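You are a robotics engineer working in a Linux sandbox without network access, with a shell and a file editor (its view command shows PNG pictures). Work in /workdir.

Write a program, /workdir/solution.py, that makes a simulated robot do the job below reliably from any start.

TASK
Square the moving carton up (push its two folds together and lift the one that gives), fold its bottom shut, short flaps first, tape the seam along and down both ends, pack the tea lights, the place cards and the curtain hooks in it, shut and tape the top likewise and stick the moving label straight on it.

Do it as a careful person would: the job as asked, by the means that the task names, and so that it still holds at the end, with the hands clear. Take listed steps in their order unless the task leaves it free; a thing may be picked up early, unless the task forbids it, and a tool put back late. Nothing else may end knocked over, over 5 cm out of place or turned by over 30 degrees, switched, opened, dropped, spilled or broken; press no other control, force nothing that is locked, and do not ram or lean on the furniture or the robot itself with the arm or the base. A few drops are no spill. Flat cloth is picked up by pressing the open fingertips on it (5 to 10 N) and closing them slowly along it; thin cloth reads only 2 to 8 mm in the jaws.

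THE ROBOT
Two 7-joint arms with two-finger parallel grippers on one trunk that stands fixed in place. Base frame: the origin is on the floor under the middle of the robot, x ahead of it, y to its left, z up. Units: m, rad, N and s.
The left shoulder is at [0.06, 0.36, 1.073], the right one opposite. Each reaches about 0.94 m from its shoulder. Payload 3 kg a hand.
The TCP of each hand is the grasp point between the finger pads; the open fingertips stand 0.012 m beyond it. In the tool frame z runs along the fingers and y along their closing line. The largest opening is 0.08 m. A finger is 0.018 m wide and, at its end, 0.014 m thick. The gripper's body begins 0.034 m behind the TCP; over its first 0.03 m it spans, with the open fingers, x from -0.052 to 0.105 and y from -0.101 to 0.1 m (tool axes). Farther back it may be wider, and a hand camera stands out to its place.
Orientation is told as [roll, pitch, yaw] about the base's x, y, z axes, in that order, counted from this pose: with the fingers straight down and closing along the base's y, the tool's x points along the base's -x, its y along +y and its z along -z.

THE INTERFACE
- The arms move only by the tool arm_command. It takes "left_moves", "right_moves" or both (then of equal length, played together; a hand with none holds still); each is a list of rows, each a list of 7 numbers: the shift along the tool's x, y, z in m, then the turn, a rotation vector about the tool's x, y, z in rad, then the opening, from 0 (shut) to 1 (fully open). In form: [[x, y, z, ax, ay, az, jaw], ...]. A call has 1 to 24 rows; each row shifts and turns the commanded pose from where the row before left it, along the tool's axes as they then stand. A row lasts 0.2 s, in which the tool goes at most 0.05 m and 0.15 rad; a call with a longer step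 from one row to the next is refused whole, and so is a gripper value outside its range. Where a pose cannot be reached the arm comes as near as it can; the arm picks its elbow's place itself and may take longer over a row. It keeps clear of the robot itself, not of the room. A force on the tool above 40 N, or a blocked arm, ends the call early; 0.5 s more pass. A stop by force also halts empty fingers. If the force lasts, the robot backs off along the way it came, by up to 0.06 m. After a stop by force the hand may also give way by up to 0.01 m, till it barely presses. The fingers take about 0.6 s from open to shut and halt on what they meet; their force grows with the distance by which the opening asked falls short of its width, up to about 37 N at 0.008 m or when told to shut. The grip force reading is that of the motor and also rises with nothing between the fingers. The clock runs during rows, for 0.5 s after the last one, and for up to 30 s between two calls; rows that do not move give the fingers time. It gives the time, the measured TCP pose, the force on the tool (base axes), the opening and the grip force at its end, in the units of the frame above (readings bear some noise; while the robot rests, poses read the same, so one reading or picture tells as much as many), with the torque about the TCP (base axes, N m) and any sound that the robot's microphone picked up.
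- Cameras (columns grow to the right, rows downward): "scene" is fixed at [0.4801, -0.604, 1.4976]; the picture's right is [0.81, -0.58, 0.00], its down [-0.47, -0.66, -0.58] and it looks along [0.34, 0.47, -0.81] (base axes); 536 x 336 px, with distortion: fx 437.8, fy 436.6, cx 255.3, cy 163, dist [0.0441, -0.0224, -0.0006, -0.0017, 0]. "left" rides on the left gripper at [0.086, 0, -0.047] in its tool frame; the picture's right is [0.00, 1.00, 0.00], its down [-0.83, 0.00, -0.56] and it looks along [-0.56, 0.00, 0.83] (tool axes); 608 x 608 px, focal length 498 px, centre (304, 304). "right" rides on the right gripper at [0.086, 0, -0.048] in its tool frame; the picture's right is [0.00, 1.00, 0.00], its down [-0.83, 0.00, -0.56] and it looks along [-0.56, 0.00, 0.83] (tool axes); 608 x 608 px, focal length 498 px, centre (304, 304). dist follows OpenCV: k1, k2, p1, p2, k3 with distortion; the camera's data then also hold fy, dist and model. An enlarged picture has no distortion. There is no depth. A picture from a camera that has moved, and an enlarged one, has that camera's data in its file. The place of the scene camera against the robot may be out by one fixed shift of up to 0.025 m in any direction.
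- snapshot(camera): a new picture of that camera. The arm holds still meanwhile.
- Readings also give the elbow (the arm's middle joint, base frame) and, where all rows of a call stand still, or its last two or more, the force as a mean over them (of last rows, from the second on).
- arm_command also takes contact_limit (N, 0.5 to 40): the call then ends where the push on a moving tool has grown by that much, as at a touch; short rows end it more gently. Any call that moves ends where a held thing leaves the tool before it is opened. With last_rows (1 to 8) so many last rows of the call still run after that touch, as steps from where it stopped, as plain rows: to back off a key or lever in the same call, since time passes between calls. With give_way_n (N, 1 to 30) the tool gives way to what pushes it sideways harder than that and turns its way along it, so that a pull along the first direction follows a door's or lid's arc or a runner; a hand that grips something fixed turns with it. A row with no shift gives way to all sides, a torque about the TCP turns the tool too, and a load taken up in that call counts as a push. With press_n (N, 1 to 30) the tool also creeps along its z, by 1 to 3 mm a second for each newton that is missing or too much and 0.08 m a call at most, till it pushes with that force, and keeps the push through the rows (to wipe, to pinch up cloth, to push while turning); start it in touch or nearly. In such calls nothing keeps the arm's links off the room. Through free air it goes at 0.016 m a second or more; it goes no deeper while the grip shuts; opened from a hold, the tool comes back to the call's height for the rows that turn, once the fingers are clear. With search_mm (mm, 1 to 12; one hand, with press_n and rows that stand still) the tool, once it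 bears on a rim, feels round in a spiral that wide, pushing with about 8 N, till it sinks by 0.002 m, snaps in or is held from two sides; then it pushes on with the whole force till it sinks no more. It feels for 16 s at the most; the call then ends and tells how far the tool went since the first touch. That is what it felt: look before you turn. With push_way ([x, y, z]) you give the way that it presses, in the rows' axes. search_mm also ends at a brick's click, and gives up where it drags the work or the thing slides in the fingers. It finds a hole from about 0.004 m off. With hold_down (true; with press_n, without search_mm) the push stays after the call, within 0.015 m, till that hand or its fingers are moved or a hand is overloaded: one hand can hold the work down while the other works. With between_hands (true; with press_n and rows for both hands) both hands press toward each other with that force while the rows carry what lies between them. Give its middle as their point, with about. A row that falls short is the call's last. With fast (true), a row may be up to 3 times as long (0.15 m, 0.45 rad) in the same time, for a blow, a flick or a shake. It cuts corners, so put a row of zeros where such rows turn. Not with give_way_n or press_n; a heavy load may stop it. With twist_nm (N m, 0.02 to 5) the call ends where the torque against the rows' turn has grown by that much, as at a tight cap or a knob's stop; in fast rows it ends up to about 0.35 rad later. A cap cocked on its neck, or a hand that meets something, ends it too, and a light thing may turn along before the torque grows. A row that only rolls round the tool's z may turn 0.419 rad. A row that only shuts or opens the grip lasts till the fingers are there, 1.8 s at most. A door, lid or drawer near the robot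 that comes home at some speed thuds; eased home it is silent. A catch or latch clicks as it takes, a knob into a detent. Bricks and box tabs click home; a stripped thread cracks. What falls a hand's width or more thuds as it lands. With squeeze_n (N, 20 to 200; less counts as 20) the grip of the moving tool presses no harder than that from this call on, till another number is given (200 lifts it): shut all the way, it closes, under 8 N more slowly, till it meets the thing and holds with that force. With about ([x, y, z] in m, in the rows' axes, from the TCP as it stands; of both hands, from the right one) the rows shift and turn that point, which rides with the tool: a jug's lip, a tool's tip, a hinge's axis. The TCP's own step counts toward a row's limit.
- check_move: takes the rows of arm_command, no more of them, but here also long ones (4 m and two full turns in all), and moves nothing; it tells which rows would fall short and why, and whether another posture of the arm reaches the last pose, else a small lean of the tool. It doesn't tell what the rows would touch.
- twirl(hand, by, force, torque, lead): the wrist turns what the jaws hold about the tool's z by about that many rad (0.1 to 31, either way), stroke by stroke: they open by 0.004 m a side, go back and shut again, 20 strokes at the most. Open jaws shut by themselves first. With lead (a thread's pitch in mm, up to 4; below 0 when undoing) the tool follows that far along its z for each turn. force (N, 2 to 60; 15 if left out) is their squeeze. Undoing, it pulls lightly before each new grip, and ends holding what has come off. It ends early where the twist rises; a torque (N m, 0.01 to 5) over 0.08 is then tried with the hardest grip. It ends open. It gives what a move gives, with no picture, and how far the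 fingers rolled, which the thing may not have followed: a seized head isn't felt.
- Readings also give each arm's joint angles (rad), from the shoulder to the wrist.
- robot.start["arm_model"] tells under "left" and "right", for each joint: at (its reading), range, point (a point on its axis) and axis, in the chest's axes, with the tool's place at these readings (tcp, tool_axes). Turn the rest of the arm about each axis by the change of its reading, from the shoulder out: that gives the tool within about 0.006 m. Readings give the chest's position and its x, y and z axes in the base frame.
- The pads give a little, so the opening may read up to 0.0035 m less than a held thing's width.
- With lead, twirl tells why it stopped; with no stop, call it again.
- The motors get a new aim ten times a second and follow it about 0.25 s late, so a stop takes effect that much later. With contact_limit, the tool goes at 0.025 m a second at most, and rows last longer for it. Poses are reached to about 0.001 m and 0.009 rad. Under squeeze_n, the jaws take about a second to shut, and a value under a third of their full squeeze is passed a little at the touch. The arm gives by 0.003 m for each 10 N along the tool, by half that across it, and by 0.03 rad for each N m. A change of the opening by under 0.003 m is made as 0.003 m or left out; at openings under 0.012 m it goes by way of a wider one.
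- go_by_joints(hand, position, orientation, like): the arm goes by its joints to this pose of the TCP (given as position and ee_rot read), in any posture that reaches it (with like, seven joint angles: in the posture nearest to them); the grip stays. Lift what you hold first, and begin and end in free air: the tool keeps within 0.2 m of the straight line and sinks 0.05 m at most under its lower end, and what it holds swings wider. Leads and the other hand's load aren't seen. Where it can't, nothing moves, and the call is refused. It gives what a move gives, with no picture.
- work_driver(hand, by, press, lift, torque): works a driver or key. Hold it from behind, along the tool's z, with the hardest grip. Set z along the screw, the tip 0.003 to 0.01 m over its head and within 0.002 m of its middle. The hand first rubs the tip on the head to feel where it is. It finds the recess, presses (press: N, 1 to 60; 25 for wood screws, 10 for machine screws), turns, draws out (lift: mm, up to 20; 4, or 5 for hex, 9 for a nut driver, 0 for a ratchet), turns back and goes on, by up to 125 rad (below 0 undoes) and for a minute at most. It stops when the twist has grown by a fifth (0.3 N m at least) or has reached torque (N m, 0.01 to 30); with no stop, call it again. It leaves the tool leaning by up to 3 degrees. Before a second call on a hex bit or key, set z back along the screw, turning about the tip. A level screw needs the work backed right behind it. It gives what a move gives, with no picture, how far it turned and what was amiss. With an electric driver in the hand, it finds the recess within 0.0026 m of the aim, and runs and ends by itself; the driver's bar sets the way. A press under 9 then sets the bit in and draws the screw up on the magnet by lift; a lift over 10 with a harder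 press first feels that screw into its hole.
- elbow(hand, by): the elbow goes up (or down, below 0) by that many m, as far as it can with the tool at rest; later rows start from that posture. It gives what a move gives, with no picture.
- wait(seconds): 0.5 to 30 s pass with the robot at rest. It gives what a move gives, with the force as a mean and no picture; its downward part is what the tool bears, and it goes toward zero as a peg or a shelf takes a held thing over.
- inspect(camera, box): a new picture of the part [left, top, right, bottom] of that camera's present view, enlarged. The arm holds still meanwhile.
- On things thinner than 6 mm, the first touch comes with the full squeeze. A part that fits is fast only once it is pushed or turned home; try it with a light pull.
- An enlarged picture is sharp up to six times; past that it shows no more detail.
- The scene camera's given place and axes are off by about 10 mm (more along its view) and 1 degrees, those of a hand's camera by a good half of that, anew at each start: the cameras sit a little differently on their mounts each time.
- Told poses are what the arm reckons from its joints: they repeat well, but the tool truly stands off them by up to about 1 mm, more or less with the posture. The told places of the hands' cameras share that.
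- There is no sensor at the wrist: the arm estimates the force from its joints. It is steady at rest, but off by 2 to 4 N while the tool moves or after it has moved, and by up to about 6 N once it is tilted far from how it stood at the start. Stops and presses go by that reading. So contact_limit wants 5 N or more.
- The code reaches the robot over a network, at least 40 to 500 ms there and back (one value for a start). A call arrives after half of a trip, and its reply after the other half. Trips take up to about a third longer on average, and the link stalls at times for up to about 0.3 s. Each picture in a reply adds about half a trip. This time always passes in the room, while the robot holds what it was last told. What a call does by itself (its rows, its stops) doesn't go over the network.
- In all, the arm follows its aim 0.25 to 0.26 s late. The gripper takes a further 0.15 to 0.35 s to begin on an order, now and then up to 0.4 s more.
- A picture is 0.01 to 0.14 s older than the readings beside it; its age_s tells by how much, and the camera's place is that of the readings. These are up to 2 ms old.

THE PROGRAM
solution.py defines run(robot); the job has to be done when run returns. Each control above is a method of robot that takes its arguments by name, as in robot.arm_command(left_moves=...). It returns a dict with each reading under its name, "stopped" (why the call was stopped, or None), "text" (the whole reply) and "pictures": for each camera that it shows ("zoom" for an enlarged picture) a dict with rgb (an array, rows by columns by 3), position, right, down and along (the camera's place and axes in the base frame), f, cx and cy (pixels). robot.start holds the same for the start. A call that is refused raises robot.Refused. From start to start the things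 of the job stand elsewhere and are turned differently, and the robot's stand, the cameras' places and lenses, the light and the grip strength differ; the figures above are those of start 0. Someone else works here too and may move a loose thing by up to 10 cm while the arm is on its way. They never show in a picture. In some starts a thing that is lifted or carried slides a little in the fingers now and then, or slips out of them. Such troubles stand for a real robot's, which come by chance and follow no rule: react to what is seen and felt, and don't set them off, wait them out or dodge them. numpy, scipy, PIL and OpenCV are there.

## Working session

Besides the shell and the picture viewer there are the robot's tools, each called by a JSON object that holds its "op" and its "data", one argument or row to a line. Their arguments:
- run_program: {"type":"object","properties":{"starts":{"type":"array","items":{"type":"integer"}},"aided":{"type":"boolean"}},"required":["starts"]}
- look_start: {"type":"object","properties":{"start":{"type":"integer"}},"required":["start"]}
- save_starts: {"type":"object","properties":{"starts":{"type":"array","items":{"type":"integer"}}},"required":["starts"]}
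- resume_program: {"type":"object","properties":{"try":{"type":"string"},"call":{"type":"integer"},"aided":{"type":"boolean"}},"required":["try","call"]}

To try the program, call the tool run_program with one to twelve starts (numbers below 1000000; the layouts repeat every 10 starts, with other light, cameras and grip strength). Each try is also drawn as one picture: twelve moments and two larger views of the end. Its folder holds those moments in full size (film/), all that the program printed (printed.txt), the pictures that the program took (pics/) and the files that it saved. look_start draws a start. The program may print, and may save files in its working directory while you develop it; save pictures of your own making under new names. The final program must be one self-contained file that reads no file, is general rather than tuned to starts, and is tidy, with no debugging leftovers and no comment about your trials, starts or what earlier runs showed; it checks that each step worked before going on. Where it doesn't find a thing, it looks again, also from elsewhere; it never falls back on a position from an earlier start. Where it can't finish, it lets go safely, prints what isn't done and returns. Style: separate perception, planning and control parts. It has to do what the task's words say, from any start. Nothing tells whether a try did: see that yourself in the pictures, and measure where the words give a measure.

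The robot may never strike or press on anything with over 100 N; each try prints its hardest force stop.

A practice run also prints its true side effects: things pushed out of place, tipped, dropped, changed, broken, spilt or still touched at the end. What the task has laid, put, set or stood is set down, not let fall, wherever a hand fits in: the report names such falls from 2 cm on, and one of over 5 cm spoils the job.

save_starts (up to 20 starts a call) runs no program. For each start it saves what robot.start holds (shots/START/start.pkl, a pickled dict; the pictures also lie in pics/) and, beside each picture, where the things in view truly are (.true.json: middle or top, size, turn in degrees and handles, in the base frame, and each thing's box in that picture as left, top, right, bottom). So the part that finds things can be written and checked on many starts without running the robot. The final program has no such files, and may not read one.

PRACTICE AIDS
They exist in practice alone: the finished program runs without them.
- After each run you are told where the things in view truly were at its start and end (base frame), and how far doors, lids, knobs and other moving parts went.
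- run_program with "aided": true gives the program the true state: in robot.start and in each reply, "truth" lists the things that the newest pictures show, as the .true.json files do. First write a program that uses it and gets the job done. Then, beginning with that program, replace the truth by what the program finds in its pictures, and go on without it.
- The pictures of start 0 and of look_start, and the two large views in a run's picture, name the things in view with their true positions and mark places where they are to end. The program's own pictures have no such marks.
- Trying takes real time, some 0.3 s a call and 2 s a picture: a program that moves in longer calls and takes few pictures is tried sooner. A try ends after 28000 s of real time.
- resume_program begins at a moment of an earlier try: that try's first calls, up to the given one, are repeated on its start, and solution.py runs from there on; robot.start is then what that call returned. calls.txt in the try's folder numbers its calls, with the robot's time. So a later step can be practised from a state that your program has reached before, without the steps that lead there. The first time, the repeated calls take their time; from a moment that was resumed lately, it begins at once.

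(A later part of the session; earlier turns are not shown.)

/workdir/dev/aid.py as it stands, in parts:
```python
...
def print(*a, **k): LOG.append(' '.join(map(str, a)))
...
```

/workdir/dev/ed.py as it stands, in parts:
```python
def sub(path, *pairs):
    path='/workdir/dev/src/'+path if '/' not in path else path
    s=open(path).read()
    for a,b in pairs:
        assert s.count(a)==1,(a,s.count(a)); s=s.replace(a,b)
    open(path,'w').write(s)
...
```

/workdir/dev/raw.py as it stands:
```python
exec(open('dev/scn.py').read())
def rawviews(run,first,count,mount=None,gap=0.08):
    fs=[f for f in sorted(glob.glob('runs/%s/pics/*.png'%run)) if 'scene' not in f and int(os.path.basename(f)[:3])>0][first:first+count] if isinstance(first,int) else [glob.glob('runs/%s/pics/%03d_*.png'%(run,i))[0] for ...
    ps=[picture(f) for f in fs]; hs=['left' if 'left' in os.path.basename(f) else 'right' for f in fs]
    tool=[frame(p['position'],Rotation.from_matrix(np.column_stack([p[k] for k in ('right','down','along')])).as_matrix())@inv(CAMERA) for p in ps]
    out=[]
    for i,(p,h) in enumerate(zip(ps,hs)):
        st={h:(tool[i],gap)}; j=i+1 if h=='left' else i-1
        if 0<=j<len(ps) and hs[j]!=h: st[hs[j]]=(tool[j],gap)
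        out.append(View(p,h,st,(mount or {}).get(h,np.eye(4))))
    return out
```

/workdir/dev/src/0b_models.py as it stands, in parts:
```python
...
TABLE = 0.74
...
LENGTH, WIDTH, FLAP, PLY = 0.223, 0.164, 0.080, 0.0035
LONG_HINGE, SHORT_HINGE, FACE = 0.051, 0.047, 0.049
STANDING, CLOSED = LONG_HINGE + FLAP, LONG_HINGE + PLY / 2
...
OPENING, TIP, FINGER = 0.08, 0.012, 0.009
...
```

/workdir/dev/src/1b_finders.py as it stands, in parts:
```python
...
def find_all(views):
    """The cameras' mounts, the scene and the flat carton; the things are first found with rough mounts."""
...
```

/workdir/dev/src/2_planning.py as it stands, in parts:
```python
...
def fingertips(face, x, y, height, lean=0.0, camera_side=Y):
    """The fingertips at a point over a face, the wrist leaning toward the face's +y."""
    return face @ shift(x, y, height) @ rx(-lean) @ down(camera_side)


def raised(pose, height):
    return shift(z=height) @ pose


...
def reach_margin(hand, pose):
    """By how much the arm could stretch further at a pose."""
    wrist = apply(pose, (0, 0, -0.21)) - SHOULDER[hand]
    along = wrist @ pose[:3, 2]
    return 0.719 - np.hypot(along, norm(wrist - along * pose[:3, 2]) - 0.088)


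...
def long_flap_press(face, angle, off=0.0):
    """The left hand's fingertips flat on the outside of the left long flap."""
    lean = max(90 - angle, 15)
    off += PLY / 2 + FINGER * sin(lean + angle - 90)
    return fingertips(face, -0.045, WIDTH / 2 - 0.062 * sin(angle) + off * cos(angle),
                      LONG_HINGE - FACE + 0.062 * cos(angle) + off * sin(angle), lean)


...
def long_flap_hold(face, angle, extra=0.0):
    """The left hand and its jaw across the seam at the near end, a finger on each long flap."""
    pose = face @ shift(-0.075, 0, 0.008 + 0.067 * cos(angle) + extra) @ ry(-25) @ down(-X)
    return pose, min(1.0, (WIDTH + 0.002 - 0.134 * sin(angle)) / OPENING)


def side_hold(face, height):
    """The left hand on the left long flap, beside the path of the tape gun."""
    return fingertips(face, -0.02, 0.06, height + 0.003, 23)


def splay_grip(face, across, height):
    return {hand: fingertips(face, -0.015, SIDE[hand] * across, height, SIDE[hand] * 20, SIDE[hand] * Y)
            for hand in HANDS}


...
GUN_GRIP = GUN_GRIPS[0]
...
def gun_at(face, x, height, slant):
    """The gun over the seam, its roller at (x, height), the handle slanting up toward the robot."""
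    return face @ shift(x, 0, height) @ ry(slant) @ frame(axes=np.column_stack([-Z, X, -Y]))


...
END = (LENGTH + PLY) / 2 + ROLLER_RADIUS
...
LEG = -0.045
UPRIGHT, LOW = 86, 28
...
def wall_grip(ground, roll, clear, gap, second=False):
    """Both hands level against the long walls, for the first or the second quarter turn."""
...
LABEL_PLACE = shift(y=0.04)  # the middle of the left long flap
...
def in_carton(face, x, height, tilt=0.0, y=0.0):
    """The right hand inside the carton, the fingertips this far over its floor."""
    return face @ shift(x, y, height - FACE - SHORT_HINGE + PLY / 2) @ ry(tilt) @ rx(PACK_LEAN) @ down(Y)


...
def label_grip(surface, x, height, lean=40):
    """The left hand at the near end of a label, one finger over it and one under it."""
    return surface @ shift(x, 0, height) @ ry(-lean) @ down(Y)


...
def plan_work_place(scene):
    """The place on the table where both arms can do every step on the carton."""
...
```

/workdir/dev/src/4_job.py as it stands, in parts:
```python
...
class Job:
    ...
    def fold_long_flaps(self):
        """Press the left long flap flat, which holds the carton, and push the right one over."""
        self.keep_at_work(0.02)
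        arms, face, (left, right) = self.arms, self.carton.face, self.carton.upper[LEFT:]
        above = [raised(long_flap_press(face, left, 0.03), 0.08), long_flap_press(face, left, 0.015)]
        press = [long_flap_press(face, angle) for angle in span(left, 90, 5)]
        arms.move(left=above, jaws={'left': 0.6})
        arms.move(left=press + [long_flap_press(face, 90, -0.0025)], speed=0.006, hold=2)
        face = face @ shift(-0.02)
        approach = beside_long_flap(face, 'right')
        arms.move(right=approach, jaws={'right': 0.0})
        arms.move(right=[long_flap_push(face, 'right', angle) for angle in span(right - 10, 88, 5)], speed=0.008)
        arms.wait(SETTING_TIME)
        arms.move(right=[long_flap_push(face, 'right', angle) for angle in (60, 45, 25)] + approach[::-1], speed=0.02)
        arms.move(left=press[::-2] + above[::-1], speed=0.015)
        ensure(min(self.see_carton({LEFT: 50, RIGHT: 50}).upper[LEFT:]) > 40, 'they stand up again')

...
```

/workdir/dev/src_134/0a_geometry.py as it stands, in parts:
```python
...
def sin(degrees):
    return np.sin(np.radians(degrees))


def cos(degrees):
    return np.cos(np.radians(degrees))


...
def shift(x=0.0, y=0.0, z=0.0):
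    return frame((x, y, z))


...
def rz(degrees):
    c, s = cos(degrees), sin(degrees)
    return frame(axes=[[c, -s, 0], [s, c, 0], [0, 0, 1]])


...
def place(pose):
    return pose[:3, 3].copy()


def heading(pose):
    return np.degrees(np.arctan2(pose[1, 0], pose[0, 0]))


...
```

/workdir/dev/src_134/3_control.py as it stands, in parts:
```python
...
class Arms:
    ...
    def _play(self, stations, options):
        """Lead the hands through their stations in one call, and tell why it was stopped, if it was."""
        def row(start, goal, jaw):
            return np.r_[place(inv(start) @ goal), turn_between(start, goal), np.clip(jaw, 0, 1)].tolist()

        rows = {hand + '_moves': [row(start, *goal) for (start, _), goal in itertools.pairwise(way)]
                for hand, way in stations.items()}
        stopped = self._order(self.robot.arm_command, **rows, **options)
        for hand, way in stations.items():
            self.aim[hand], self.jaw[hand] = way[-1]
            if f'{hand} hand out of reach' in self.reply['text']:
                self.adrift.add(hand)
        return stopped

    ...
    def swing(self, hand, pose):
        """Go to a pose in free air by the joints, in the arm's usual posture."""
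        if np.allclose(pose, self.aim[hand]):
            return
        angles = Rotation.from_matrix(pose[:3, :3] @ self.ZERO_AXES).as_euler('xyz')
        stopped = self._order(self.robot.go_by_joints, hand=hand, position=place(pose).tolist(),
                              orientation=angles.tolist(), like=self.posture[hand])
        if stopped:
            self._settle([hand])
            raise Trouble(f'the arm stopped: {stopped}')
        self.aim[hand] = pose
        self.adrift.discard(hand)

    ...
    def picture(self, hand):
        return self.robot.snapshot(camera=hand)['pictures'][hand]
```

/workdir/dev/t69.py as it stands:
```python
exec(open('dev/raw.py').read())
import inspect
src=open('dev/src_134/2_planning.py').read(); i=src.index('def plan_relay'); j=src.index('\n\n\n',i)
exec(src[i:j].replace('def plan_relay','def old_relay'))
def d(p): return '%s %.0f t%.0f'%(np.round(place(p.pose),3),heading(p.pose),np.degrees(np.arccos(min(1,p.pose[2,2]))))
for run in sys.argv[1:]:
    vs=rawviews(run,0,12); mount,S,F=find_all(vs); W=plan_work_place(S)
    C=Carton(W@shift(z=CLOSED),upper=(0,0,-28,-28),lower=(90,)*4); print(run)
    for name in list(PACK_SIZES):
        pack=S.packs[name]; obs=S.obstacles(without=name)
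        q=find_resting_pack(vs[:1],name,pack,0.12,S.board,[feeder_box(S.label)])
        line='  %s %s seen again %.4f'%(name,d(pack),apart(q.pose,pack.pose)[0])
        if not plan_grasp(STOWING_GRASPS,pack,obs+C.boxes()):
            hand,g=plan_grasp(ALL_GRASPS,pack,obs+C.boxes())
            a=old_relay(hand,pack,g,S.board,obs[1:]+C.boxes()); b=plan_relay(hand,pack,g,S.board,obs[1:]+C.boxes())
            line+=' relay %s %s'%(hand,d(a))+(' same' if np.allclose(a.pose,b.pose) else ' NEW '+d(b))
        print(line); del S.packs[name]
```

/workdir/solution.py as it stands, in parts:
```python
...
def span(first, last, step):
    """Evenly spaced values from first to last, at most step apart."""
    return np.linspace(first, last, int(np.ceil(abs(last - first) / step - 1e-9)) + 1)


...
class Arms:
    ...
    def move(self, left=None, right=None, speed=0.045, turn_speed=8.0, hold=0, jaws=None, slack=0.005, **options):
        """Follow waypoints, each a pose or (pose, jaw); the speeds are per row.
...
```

```bash
cd /workdir && export OMP_NUM_THREADS=1 OPENBLAS_NUM_THREADS=1; sed -i 's/\bline\b/txt/g' dev/t69.py; (python3 dev/t69.py 128_start160 128_start161 134_start162 134_start163 134_start164 > /tmp/a.txt 2>&1 &  python3 dev/t69.py 134_start165 134_start166 134_start167 134_start168 134_start169 > /tmp/b.txt 2>&1; wait); cat /tmp/a.txt /tmp/b.txt; sed -n 262,292p runs/134_start168/calls.txt | sed 's/arm_command/A/; s/go_by_joints/J/; s/snapshot/S/; s/ s / /' | tr '\n' '|'; echo; sed -n 285,335p runs/134_start164/calls.txt | sed 's/arm_command/A/; s/go_by_joints/J/; s/snapshot/S/; s/ s / /' | tr '\n' '|'; grep -h "fell short" runs/*/printed.txt | sort | uniq -c | sort -rn | head -20; grep -l "fold the long.*fell short" runs/*/printed.txt runs/*/log.txt
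```

```text
128_start160
  tea lights [0.658 0.071 0.77 ] -7 t0 seen again 0.0002
  place cards [0.637 0.191 0.764] -93 t0 seen again 0.0001
  curtain hooks [0.722 0.187 0.766] -84 t0 seen again 0.0001 relay left [0.658 0.051 0.766] -89 t0 same
128_start161
  tea lights [0.672 0.055 0.77 ] -6 t0 seen again 0.0006
  place cards [0.647 0.174 0.764] 88 t0 seen again 0.0004
Traceback (most recent call last):
  File "/workdir/dev/t69.py", line 11, in <module>
    q=find_resting_pack(vs[:1],name,pack,0.12,S.board,[feeder_box(S.label)])
  File "<string>", line 205, in find_resting_pack
  File "<string>", line 166, in find
  File "<string>", line 158, in require
NotSeen: the curtain hooks cannot be seen
134_start165
  tea lights [0.68  0.113 0.77 ] -5 t0 seen again 0.0006
  place cards [0.654 0.232 0.764] 89 t0 seen again 0.0003 relay left [0.682 0.093 0.764] 93 t0 same
  curtain hooks [0.739 0.232 0.766] -82 t0 seen again 0.0004 relay left [0.682 0.093 0.766] 93 t0 same
134_start166
  tea lights [0.668 0.058 0.77 ] -5 t0 seen again 0.0003
  place cards [0.642 0.177 0.764] 89 t0 seen again 0.0003
  curtain hooks [0.727 0.176 0.766] -82 t0 seen again 0.0006 relay left [0.669 0.038 0.766] -87 t0 same
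134_start167
  tea lights [ 0.66  -0.034  0.77 ] -4 t0 seen again 0.0007
  place cards [0.632 0.085 0.764] 90 t0 seen again 0.0007
  curtain hooks [0.717 0.086 0.766] -81 t0 seen again 0.0007 relay left [ 0.659 -0.024  0.766] -86 t0 same
134_start168
  tea lights [0.636 0.02  0.77 ] -7 t0 seen again 0.0002
  place cards [0.615 0.14  0.764] 87 t0 seen again 0.0002
  curtain hooks [0.7   0.136 0.766] 96 t0 seen again 0.0001 relay left [0.636 0.01  0.766] 91 t0 same
134_start169
  tea lights [0.657 0.053 0.77 ] -5 t0 seen again 0.0004
  place cards [0.63  0.171 0.764] 89 t0 seen again 0.0004
  curtain hooks [0.715 0.171 0.766] -82 t0 seen again 0.0004 relay left [0.658 0.033 0.766] -87 t0 same
262 653.8 J|263 655.2 A|264 655.3 S|265 656.8 A|266 659.0 A|267 660.9 A|268 661.0 S|269 664.0 A|270 665.6 A|271 666.8 A|272 667.5 A|273 668.9 A|274 672.9 J|275 674.7 J|276 674.8 S|277 674.9 S|278 677.5 S|279 677.6 S|280 679.8 J|281 681.3 J|282 681.4 S|283 681.5 S|284 684.1 J|285 685.9 J|286 686.0 S|287 686.1 S|288 689.4 J|289 689.4 S|290 691.5 J|291 691.6 S|292 693.9 J|
285 738.4 A|286 743.1 A|287 745.0 A|288 748.3 A|289 751.8 J|290 754.6 J|291 754.8 S|292 755.1 S|293 757.7 S|294 757.9 S|295 763.3 A|296 768.3 A|297 789.0 wait|298 790.9 A|299 794.3 J|300 794.5 S|301 794.7 S|302 802.0 A|303 807.2 A|304 828.0 wait|305 829.8 A|306 833.5 J|307 833.6 S|308 833.9 S|309 841.3 A|310 844.0 A|311 844.1 S|312 848.0 A|313 851.9 A|314 855.5 A|315 876.2 wait|316 879.7 A|317 882.1 A|318 885.6 J|319 888.8 J|320 889.0 S|321 889.2 S|322 893.8 A|323 897.2 A|324 899.3 A|325 900.6 A|326 902.0 A|327 903.3 A|328 905.2 A|329 906.0 A|330 907.2 J|331 909.9 J|332 910.1 S|333 910.3 S|334 914.5 A|335 918.9 A|      2 Could not pack the curtain hooks: the right hand fell short by 0.007 m and 1 degrees
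      1 FAILED | Could not tape the bottom: the strip did not stick all the way | Could not tape the bottom: the arm stopped: stopped in row 8 (right hand): the held thing  | Could not tape the bottom: the strip did not stick all the way | Could not tape the bottom: the strip did not stick all the way | Could not tape the bottom: the right hand fell short by 0.036 m and 11 degrees
      1 FAILED | Could not tape the bottom: the left hand fell short by 0.058 m and 0 degrees | Could not tape the bottom: the left hand fell short by 0.056 m and 0 degrees | Could not tape the bottom: the left hand fell short by 0.069 m and 0 degrees | Could not tape the bottom: the left hand fell short by 0.061 m and 0 degrees | Could not tape the bottom: the left hand fell short by 0.059 m and 0 degrees
      1 FAILED | Could not tape the bottom: the left hand fell short by 0.001 m and 45 degrees
      1 FAILED | Could not square the carton up: the arm stopped: stopped in row 5 (left hand): the force o | Could not square the carton up: the left hand fell short by 0.058 m and 18 degrees | Could not square the carton up: the flat carton cannot be seen | Could not square the carton up: the flat carton cannot be seen
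      1 FAILED | Could not lay the tape gun aside: the right hand fell short by 0.011 m and 1 degrees
      1 FAILED Trouble('the right hand fell short by 0.112 m and 6 degrees') [('tape', 1000), ('move', 1247), ('move', 762)] [ 0.2  0.   0.5  1.7  0.   1.3 -0.3] [-0.2  1.2 -0.2  0.5  1.7  1.9  1.3]
      1 FAILED Trouble('the right hand fell short by 0.076 m and 0 degrees') [('label', 1258), ('move', 1368), ('move', 842)] [ 1.   0.7 -0.4  1.7 -0.8  0.3 -0.1] [ 0.   1.4  1.3  0.4 -1.1  2.  -2.9]
      1 FAILED Trouble('the right hand fell short by 0.074 m and 3 degrees') [('label', 1186), ('move', 1292), ('move', 808)] [ 1.   0.8 -0.3  1.6 -0.8  0.3 -0.1] [ 2.9 -1.4 -1.6  0.9 -1.3  1.9 -2.5]
      1 FAILED Trouble('the right hand fell short by 0.071 m and 1 degrees') [('pack', 1125), ('move', 1257), ('move', 779)] [-0.1 -0.5 -0.2  2.3 -0.1  1.3 -0.3] [-0.9  1.7  1.6  1.9 -1.6  1.4 -3.6]
      1 FAILED Trouble('the right hand fell short by 0.015 m and 0 degrees') [('square_up', 948), ('together', 813), ('move', 1292)] [-0.4  1.1  1.4  1.7  1.3  0.3 -0.9] [-0.3  1.  -0.5  1.   1.6  2.4  2.1]
      1 FAILED Trouble('the right hand fell short by 0.009 m and 6 degrees') [('square_up', 986), ('together', 847), ('move', 1367)] [-0.   1.   0.8  1.7 -0.2 -0.1 -0.8] [-0.3  1.4  0.2  0.4  0.4  1.8  1. ]
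      1 FAILED Trouble('the right hand fell short by 0.006 m and 0 degrees') [('square_up', 922), ('together', 803), ('move', 1276)] [ 0.5  1.   0.3  1.4 -0.2  0.6 -0.5] [-0.2  1.  -0.1  1.3  0.3  1.   0.8]
      1 FAILED Trouble('the right hand fell short by 0.006 m and 0 degrees') [('square_up', 920), ('see_flat', 898), ('together', 803)] [ 0.4  0.3  0.4  1.6 -0.1  1.2 -0.1] [ 0.  -0.1 -0.1  2.1  0.   1.1 -1. ]
      1 FAILED Trouble('the left hand fell short by 0.210 m and 0 degrees') [('square_up', 1322), ('see_flat', 911), ('together', 813)] [ 0.6  0.6  0.4  1.2 -0.2  1.3 -0. ] [ 0.1  0.4 -0.2  2.   0.1  0.8 -0.2]
      1 FAILED Trouble('the left hand fell short by 0.205 m and 20 degrees') [('splay', 1119), ('together', 815), ('move', 1310)] [ 0.6  0.3 -0.1  1.5 -0.   1.   0.1] [ 2.9 -1.  -1.9  0.7 -0.7  1.9 -1.6]
      1 FAILED Trouble('the left hand fell short by 0.151 m and 37 degrees') [('fold_flaps', 1006), ('fold_long_flaps', 998), ('move', 1276)] [ 0.7  1.3 -0.   0.4  0.3  1.3 -1. ] [ 1.9 -0.7 -2.   1.8  0.8  1.3  1.1]
      1 FAILED Trouble('the left hand fell short by 0.093 m and 0 degrees') [('label', 1174), ('move', 1312), ('move', 1275)] [ 1.   0.5 -0.3  1.9 -0.9  0.3 -0.1] [ 0.6  0.9 -0.4  1.2  0.4  1.4 -3. ]
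      1 FAILED Trouble('the left hand fell short by 0.049 m and 0 degrees') [('label', 1174), ('move', 1275), ('move', 797)] [ 1.1  0.4 -0.4  2.1 -1.   0.3 -0. ] [ 0.6  0.9 -0.4  1.3  0.4  1.4 -3. ]
      1 FAILED Trouble('the left hand fell short by 0.032 m and 11 degrees') [('square_up', 986), ('together', 847), ('move', 1367)] [ 0.4  1.1  0.6  1.3 -0.2  0.3 -0.6] [-0.4  1.4 -0.1  0.4  0.6  1.8  0.8]
runs/124_start144/printed.txt
runs/134_start164/printed.txt
```

```bash
cd /workdir && export OMP_NUM_THREADS=1 OPENBLAS_NUM_THREADS=1; python3 dev/mk.py 134_start168 f168 273 14 "st['carton']=Carton(W@shift(z=CLOSED),upper=(0,0,-28,-28),lower=(90,)*4); st['packed']={n:S.packs.pop(n).size for n in ('tea lights','place cards')}; S.packs['curtain hooks']=Box(shift(0.636,0.01,0.766)@rz(91),PACK_SIZES['curtain hooks'])"; python3 dev/build.py from=f168:14 last=15; grep -n "def long_flap_press" -A8 dev/src/2_planning.py; grep -n "def plan_work_place" -A32 dev/src/2_planning.py; grep -h -A14 "== 18 fold" runs/127_start144/log.txt | cut -c1-200
```

```text
resume f168 call 273
261:def long_flap_press(face, angle, off=0.0):
262-    """The left hand's fingertips flat on the outside of the left long flap."""
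263-    lean = max(90 - angle, 15)
264-    off += PLY / 2 + FINGER * sin(lean + angle - 90)
265-    return fingertips(face, -0.045, WIDTH / 2 - 0.062 * sin(angle) + off * cos(angle),
266-                      LONG_HINGE - FACE + 0.062 * cos(angle) + off * sin(angle), lean)
267-
268-
269-def beside_long_flap(face, hand):
559:def plan_work_place(scene):
560-    """The place on the table where both arms can do every step on the carton."""
561-    obstacles, hand = scene.obstacles(without='gun'), skin(hand_boxes(np.eye(4), 0.04))
562-    body = skin([box_from(np.eye(4), (-0.13, 0.13), (-0.085, 0.085), (0.0, 0.05))], 0.02)
563-    bottom, top = (shift(z=height + FACE) for height in (STANDING, CLOSED))
564-    grips = [wall_grip(np.eye(4), roll, 0, 0.012, second) for roll, second in
565-             ((0, False), (90, False), (90, True), (135, True), (180, True))]
566-    poses = {'left': [long_flap_hold(top, 90)[0], side_hold(top, 0), long_flap_press(top, 90),
567-                      splay_grip(top, 0.055, 0.06)['left'], label_grip(top @ LABEL_PLACE, 0.006, 0.09),
568-                      *(grip['left'] for grip in grips)],
569-             'right': [gun_at(top, END + 0.012, LEG, UPRIGHT) @ GUN_GRIP, in_carton(top, -0.047, 0.037, 32),
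570-                       gun_at(bottom, END + 0.012, 0.04, UPRIGHT) @ GUN_GRIP]}
571-
572-    def ground(spot):
573-        return shift(*spot[:2], TABLE) @ rz(spot[2])
574-
575-    def margins(spot):
576-        yield spot[0] - 0.085 - scene.table_edge
577-        reaches = [reach_margin(side, ground(spot) @ pose) for side in HANDS for pose in poses[side]]
578-        yield from (min(reach - 0.018, 0.25 * (reach - 0.045)) for reach in reaches)
579-        yield 2 * (clearance(apply(ground(spot), body), obstacles) - 0.045)
580-        for grip in grips[2:]:
581-            yield from (2 * (clearance(apply(ground(spot) @ grip[side], hand), obstacles) - 0.01) for side in HANDS)
582-
583-    spots = itertools.product(span(0.62, 0.74, 0.01), span(-0.4, -0.1, 0.01), span(-15, 10, 2.5))
584-    return ground(best_of(spots, lambda spot: 0.01 * np.hypot(spot[0] - 0.67, spot[1] + 0.22) + 2e-5 * abs(spot[2]),
585-                          margins))
586-
587-
== 18 fold the long top flaps (call 364, 998 s)
   #366 fold_long_flaps:1939  l F[ 3 -1  4] e[ 0 -1  5] 
   #369 fold_long_flaps:1943  r F[-1 -1  8] e[1 0 2] 
  carton p93,94 s0.69 (0.677 -0.285 0.793|-1) moved (1 -2 0.5) c88 [86 86 52 50] err (-1 1 0.2) c+0 [-2, '', 1, 0] tilt 90
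== 19 tape the top (call 377, 1057 s)
  tape gun p95 r0.12 s0.81 moved (-0 -0 0.0) err (-113 48 -0.1)
   #383 take:1771  gap 0.0220 
  held gun p96 s0.77 [ 0.   2.7 -3. ] -1.4 true [ 0.   1.7 -4.6] -2.0
  carton p97 s0.67 (0.677 -0.285 0.793|-1) moved (0 0 0.1) c88 [86 86 50 50] err (-0 1 0.4) c-0 [-2, -2, 0, 0] tilt 90
   #394 start_tape:2089  l F[0 4 7] e[ 0 -1  6] 
   #395 start_tape:2090  l F[0 4 8] e[ 0 -1  6] 
   #396 draw_gun:2079  l F[0 4 7] e[ 0 -1  6] rip
   #397 draw_gun:2079  l F[-1  4  7] e[-1 -1  6] 
   #398 draw_gun:2079  l F[0 4 6] e[ 0 -1  6] rip
   #399 draw_gun:2079  l F[1 3 6] e[ 0 -1  6] rip
```

{"op": "resume_program", "data": {
  "try": "134_start168",
  "call": 273,
  "aided": true
}}

```text
start 168: the program ran to its end; ended at 737 s after 36 calls; force stops 0; side effects: none; picture: runs/135_start168/film.png
truly, at the start (base frame, m): moving carton middle [0.71, -0.218, 0.742], turned -95.0 degrees; tea lights middle [0.635, 0.021, 0.77], turned -7.0 degrees; moving carton inside top [0.666, -0.214, 0.823], turned -95.0 degrees; place cards middle [0.614, 0.141, 0.764], turned -93.0 degrees; curtain hooks middle [0.699, 0.137, 0.766], turned -84.0 degrees; moving label middle [0.83, 0.088, 0.824], turned -89.0 degrees; moving carton back bottom flap middle [0.606, -0.37, 0.751], turned to 0.0 degrees (shut 90.0, open 0.0); moving carton right bottom flap middle [0.607, -0.4, 0.745], turned to -0.0 degrees (shut 90.0, open 0.0); moving carton back wall middle [0.697, -0.378, 0.751], turned to 178.0 degrees (shut 90.0, open 0.0); moving carton front bottom flap middle [0.619, -0.211, 0.742], turned to 0.0 degrees (shut 90.0, open 0.0); moving carton right wall middle [0.694, -0.408, 0.745], turned to 2.0 degrees (shut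 90.0, open 0.0); moving carton left bottom flap middle [0.626, -0.181, 0.748], turned to 0.0 degrees (shut 90.0, open 0.0); black felt board middle [0.749, 0.097, 0.744], turned -89.0 degrees; moving carton left wall middle [0.713, -0.188, 0.748], turned to 2.0 degrees (shut 90.0, open 0.0); moving carton back top flap middle [0.788, -0.385, 0.751], turned to 0.0 degrees (shut 90.0, open 0.0); moving carton front top flap middle [0.801, -0.226, 0.742], turned to 0.0 degrees (shut 90.0, open 0.0)
truly, at the end (base frame, m): moving carton middle [0.65, -0.139, 0.792], turned -1.0 degrees; tea lights middle [0.58, -0.223, 0.768], turned -94.0 degrees; place cards middle [0.654, -0.213, 0.76], turned -91.0 degrees; curtain hooks middle [0.651, -0.221, 0.792], turned -90.0 degrees; moving label middle [0.83, 0.088, 0.824], turned -89.0 degrees; moving carton front top flap middle [0.651, -0.119, 0.879], turned to -28.1 degrees (shut 90.0, open 0.0); moving carton back top flap middle [0.652, -0.322, 0.879], turned to -28.8 degrees (shut 90.0, open 0.0); moving carton left top flap middle [0.54, -0.218, 0.88], turned to 0.0 degrees (shut 90.0, open 0.0)
truly, parts that move: moving carton back bottom flap turns from 90 (shut) to 0 (open) degrees: 0 at the start, -6 to 90.3 on the way, 90 at the end; moving carton right bottom flap turns from 90 (shut) to 0 (open) degrees: -0 at the start, -0 to 97.9 on the way, 89.8 at the end; moving carton back wall turns from 90 (shut) to 0 (open) degrees: 178 at the start, 45 to 178 on the way, 92.4 at the end; moving carton front bottom flap turns from 90 (shut) to 0 (open) degrees: 0 at the start, -1.2 to 90.3 on the way, 90.1 at the end; moving carton right wall turns from 90 (shut) to 0 (open) degrees: 2 at the start, 2 to 135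 on the way, 87.6 at the end; moving carton left bottom flap turns from 90 (shut) to 0 (open) degrees: 0 at the start, 0 to 97.6 on the way, 89.8 at the end; moving carton left wall turns from 90 (shut) to 0 (open) degrees: 2 at the start, 2 to 135 on the way, 87.6 at the end; moving carton back top flap turns from 90 (shut) to 0 (open) degrees: 0 at the start, -60 to 5.6 on the way, -28.8 at the end
OK
```

```bash
cd /workdir && export OMP_NUM_THREADS=1 OPENBLAS_NUM_THREADS=1; cat runs/135*/log.txt | cut -c1-200; cat > dev/t70.py <<'E'
exec(open('dev/raw.py').read())
face=shift(0.677,-0.286,TABLE+CLOSED+FACE)@rz(-1)
for a in (30,38,45,55,65,75,85,90): print(a,['%.3f'%reach_margin('left',p) for p in (long_flap_press(face,a),raised(long_flap_press(face,a,0.03),0.08))])
E
python3 dev/t70.py; grep -h "#.*fold_long_flaps" runs/1*/log.txt | cut -c1-150 | grep " l F" | awk '{$1="";$2="";print}' | sort | uniq -c | sort -rn | head -40; cat runs/124_start144/printed.txt; P=runs/134_start164/pics; ls $P | grep png | sed -n 88,104p | tr '\n' ' '
```

```text
== 14 pack the curtain hooks (call 273, 669 s)
  curtain hooks p0 r0.12 s0.48 moved (89 -66 -7.1) err (-2 -4 -6.1)
  curtain hooks p1 r0.06 s0.74 moved (-1 -1 0.4) err (0 -3 -0.1)
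   #282 take:1803  gap 0.0449 
  curtain hooks p2 r0.04 s0.52 moved (1 -3 0.4) err (1 -6 0.3)
  curtain hooks p3 r0.12 s0.76 moved (1 1 0.1) err (1 -1 -0.3)
  curtain hooks p4 r0.06 s0.75 moved (-1 0 -0.1) err (-1 -1 -0.2)
   #297 take:1803  gap 0.0445 
  curtain hooks p5 r0.04 s0.64 moved (-1 -0 0.3) err (0 0 0.1)
  carton p6,7 s0.69 (0.652 -0.221 0.793|-1) moved (2 -1 -1.5) c92 [ -1  -1 -27 -29] err (0 -0 -0.5) c-0 [0, '', 0, 0] tilt 90
  curtain hooks p8,9 r0.07 s0.80 moved (-2 -1 1.4) err (-0 -1 -0.1)
30 ['0.088', '0.109']
38 ['0.077', '0.095']
45 ['0.066', '0.080']
55 ['0.047', '0.056']
65 ['0.025', '0.029']
75 ['0.000', '-0.001']
85 ['-0.001', '-0.005']
90 ['-0.002', '-0.006']
      2   l F[2 2 6] e[0 0 3]
      2   l F[1 2 8] e[0 0 3]
      2   l F[1 2 7] e[0 0 3]
      2   l F[1 0 6] e[1 0 4]
      1   l F[4 1 6] e[1 0 4]
      1   l F[3 1 6] e[0 0 3]
      1   l F[2 3 6] e[1 0 3]
      1   l F[2 3 6] e[0 1 3] r F[ 0 -1 8] e[ 0 -1 2]
      1   l F[2 3 6] e[0 0 2]
      1   l F[2 1 6] e[0 0 4]
      1   l F[2 1 5] e[1 0 3]
      1   l F[2 0 8] e[ 1 -1 4]
      1   l F[2 0 7] e[1 0 3]
      1   l F[1 4 7] e[0 0 3]
      1   l F[1 4 5] e[0 0 3] r F[ 0 -3 11] e[0 0 3]
      1   l F[1 3 6] e[0 0 3]
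      1   l F[1 3 6] e[0 0 2] r F[ 1 -1 10] e[1 0 2]
      1   l F[1 2 7] e[0 0 4]
      1   l F[1 1 6] e[0 0 4]
      1   l F[1 0 7] e[0 0 3]
      1   l F[0 3 7] e[0 0 3]
      1   l F[0 2 7] e[0 0 4]
      1   l F[0 2 7] e[0 0 2]
      1   l F[0 2 4] e[1 0 4]
      1   l F[0 1 8] e[1 0 2]
      1   l F[0 1 7] e[1 0 4]
      1   l F[0 1 7] e[0 0 3]
      1   l F[0 0 7] e[0 0 3]
      1   l F[0 0 6] e[1 0 5]
      1   l F[0 0 6] e[0 1 3]
      1   l F[0 0 6] e[ 1 -1 4]
      1   l F[-2 4 7] e[1 0 3]
      1   l F[-2 3 8] e[1 0 3]
      1   l F[-2 3 7] e[ 1 -1 3]
      1   l F[-2 2 8] e[1 0 3]
      1   l F[-2 2 7] e[1 0 4]
      1   l F[-2 1 8] e[0 0 3]
      1   l F[-2 1 6] e[1 0 4]
      1   l F[-2 1 5] e[1 0 4]
      1   l F[-2 0 7] e[1 0 3]
Could not fold the long top flaps: the left hand fell short by 0.020 m and 0 degrees
The carton is packed, taped and labelled.
354_left.png 364_left.png 365_right.png 376_left.png 377_right.png 389_left.png 390_right.png 393_right.png 404_left.png 406_left.png 417_left.png 431_left.png 432_left.png 441_right.png 444_left.png 445_right.png 447_left.png 
```

```bash
cd /workdir && export OMP_NUM_THREADS=1 OPENBLAS_NUM_THREADS=1; cat > dev/t71.py <<'E'
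exec(open('dev/raw.py').read())
import os
def press(lo):
    def f(face, angle, off=0.0):
        lean = max(90 - angle, lo); off += PLY / 2 + FINGER * sin(lean + angle - 90)
        return fingertips(face, -0.045, WIDTH / 2 - 0.062 * sin(angle) + off * cos(angle), LONG_HINGE - FACE + 0.062 * cos(angle) + off * sin(angle), lean)
    return f
for run in sys.argv[1:]:
    vs=rawviews(run,0,12); mount,S,F=find_all(vs)
    for lo in (15,23):
        long_flap_press=press(lo)
        W=plan_work_place(S); top=W@shift(z=CLOSED+FACE); bottom=W@shift(z=STANDING+FACE)
        grips = [wall_grip(W, roll, 0, 0.012, second) for roll, second in ((0, False), (90, False), (90, True), (135, True), (180, True))]
        L=[long_flap_hold(top, 90)[0], side_hold(top, 0), long_flap_press(top, 90),splay_grip(top, 0.055, 0.06)['left'], label_grip(top @ LABEL_PLACE, 0.006, 0.09),*(g['left'] for g in grips)]
        R=[gun_at(top, END + 0.012, LEG, UPRIGHT) @ GUN_GRIP, in_carton(top, -0.047, 0.037, 32),gun_at(bottom, END + 0.012, 0.04, UPRIGHT) @ GUN_GRIP]
        print(run,lo,np.round(place(W)[:2],3),'%.1f'%heading(W),[int(1000*reach_margin('left',p)) for p in L],[int(1000*reach_margin('right',p)) for p in R])
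E
(python3 dev/t71.py 128_start160 128_start161 134_start162 134_start163 134_start164 > /tmp/a.txt 2>&1 &  python3 dev/t71.py 134_start165 134_start166 134_start167 134_start168 134_start169 > /tmp/b.txt 2>&1; wait); cat /tmp/a.txt /tmp/b.txt
```

```text
128_start160 15 [ 0.66 -0.22] -2.5 [85, 74, 55, 63, 89, 174, 77, 143, 128, 58] [56, 124, 48]
128_start160 23 [ 0.66 -0.22] -2.5 [85, 74, 71, 63, 89, 174, 77, 143, 128, 58] [56, 124, 48]
128_start161 15 [ 0.66 -0.22] -2.5 [85, 74, 55, 63, 89, 174, 77, 143, 128, 58] [56, 124, 48]
128_start161 23 [ 0.66 -0.22] -2.5 [85, 74, 71, 63, 89, 174, 77, 143, 128, 58] [56, 124, 48]
134_start162 15 [ 0.65 -0.24] -5.0 [80, 66, 47, 54, 83, 164, 65, 133, 117, 46] [72, 139, 64]
134_start162 23 [ 0.65 -0.24] -5.0 [80, 66, 63, 54, 83, 164, 65, 133, 117, 46] [72, 139, 64]
134_start163 15 [ 0.66 -0.22] -2.5 [85, 74, 55, 63, 89, 174, 77, 143, 128, 58] [56, 124, 48]
134_start163 23 [ 0.66 -0.22] -2.5 [85, 74, 71, 63, 89, 174, 77, 143, 128, 58] [56, 124, 48]
134_start164 15 [ 0.67 -0.28] 0.0 [25, 33, 7, 21, 35, 141, 54, 115, 98, 33] [29, 114, 21]
134_start164 23 [ 0.68 -0.28] 0.0 [20, 26, 18, 13, 28, 133, 45, 107, 90, 25] [19, 104, 11]
134_start165 15 [ 0.66 -0.22] -2.5 [85, 74, 55, 63, 89, 174, 77, 143, 128, 58] [56, 124, 48]
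134_start165 23 [ 0.66 -0.22] -2.5 [85, 74, 71, 63, 89, 174, 77, 143, 128, 58] [56, 124, 48]
134_start166 15 [ 0.66 -0.22] -2.5 [85, 74, 55, 63, 89, 174, 77, 143, 128, 58] [56, 124, 48]
134_start166 23 [ 0.66 -0.22] -2.5 [85, 74, 71, 63, 89, 174, 77, 143, 128, 58] [56, 124, 48]
134_start167 15 [ 0.64 -0.26] -2.5 [64, 65, 42, 53, 72, 169, 77, 141, 125, 57] [70, 146, 62]
134_start167 23 [ 0.64 -0.27] 0.0 [51, 62, 53, 50, 61, 170, 84, 144, 128, 63] [60, 144, 52]
134_start168 15 [ 0.65 -0.22] 0.0 [85, 86, 63, 75, 93, 190, 98, 161, 146, 77] [57, 130, 49]
134_start168 23 [ 0.65 -0.22] 0.0 [85, 86, 80, 75, 93, 190, 98, 161, 146, 77] [57, 130, 49]
134_start169 15 [ 0.66 -0.22] -2.5 [85, 74, 55, 63, 89, 174, 77, 143, 128, 58] [56, 124, 48]
134_start169 23 [ 0.66 -0.22] -2.5 [85, 74, 71, 63, 89, 174, 77, 143, 128, 58] [56, 124, 48]
```

```bash
cd /workdir && export OMP_NUM_THREADS=1 OPENBLAS_NUM_THREADS=1; python3 - <<'E'
exec(open('dev/ed.py').read())
sub('2_planning.py',('''def long_flap_press(face, angle, off=0.0):
    """The left hand's fingertips flat on the outside of the left long flap."""
    lean = max(90 - angle, 15)
''','''def long_flap_press(face, angle, off=0.0, least_lean=15):
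    """The left hand's fingertips flat on the outside of the left long flap."""
    lean = max(90 - angle, least_lean)
'''),
('''def beside_long_flap(face, hand):''','''def long_flap_pressing(face, first):
    """The way to the left long flap and the arc that presses it flat; near the end of its reach, the hand leans more."""
    near = reach_margin('left', long_flap_press(face, 90)) > 0.02
    at = partial(long_flap_press, face, least_lean=15 if near else 23)
    return [raised(at(first, 0.03), 0.08), at(first, 0.015)], [*map(at, span(first, 90, 5)), at(90, -0.0025)]


def beside_long_flap(face, hand):'''))
sub('4_job.py',('''        above = [raised(long_flap_press(face, left, 0.03), 0.08), long_flap_press(face, left, 0.015)]
        press = [long_flap_press(face, angle) for angle in span(left, 90, 5)]
        arms.move(left=above, jaws={'left': 0.6})
        arms.move(left=press + [long_flap_press(face, 90, -0.0025)], speed=0.006, hold=2)
''','''        above, press = long_flap_pressing(face, left)
        arms.move(left=above, jaws={'left': 0.6})
        arms.move(left=press, speed=0.006, hold=2)
'''),('arms.move(left=press[::-2] + above[::-1], speed=0.015)','arms.move(left=press[-2::-2] + above[::-1], speed=0.015)'))
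E
sed -i "s/and the arc that presses it flat; near the end of its reach, the hand leans more/and the arc that presses it flat; where reach is short, the hand leans more/" dev/src/2_planning.py
python3 dev/build.py final=1; python3 dev/lint.py | grep -v 'top\|unused local'; cp solution.py dev/final_136.py; cp -r dev/src dev/src_136
for s in 162 163 164 165 166 167 169; do ls runs/134_start$s/pics/*left.png | tail -1; done | xargs python3 dev/mont.py v/a.png 4 400
```

```text
unused ['run']
long lines 0 of 2373
```

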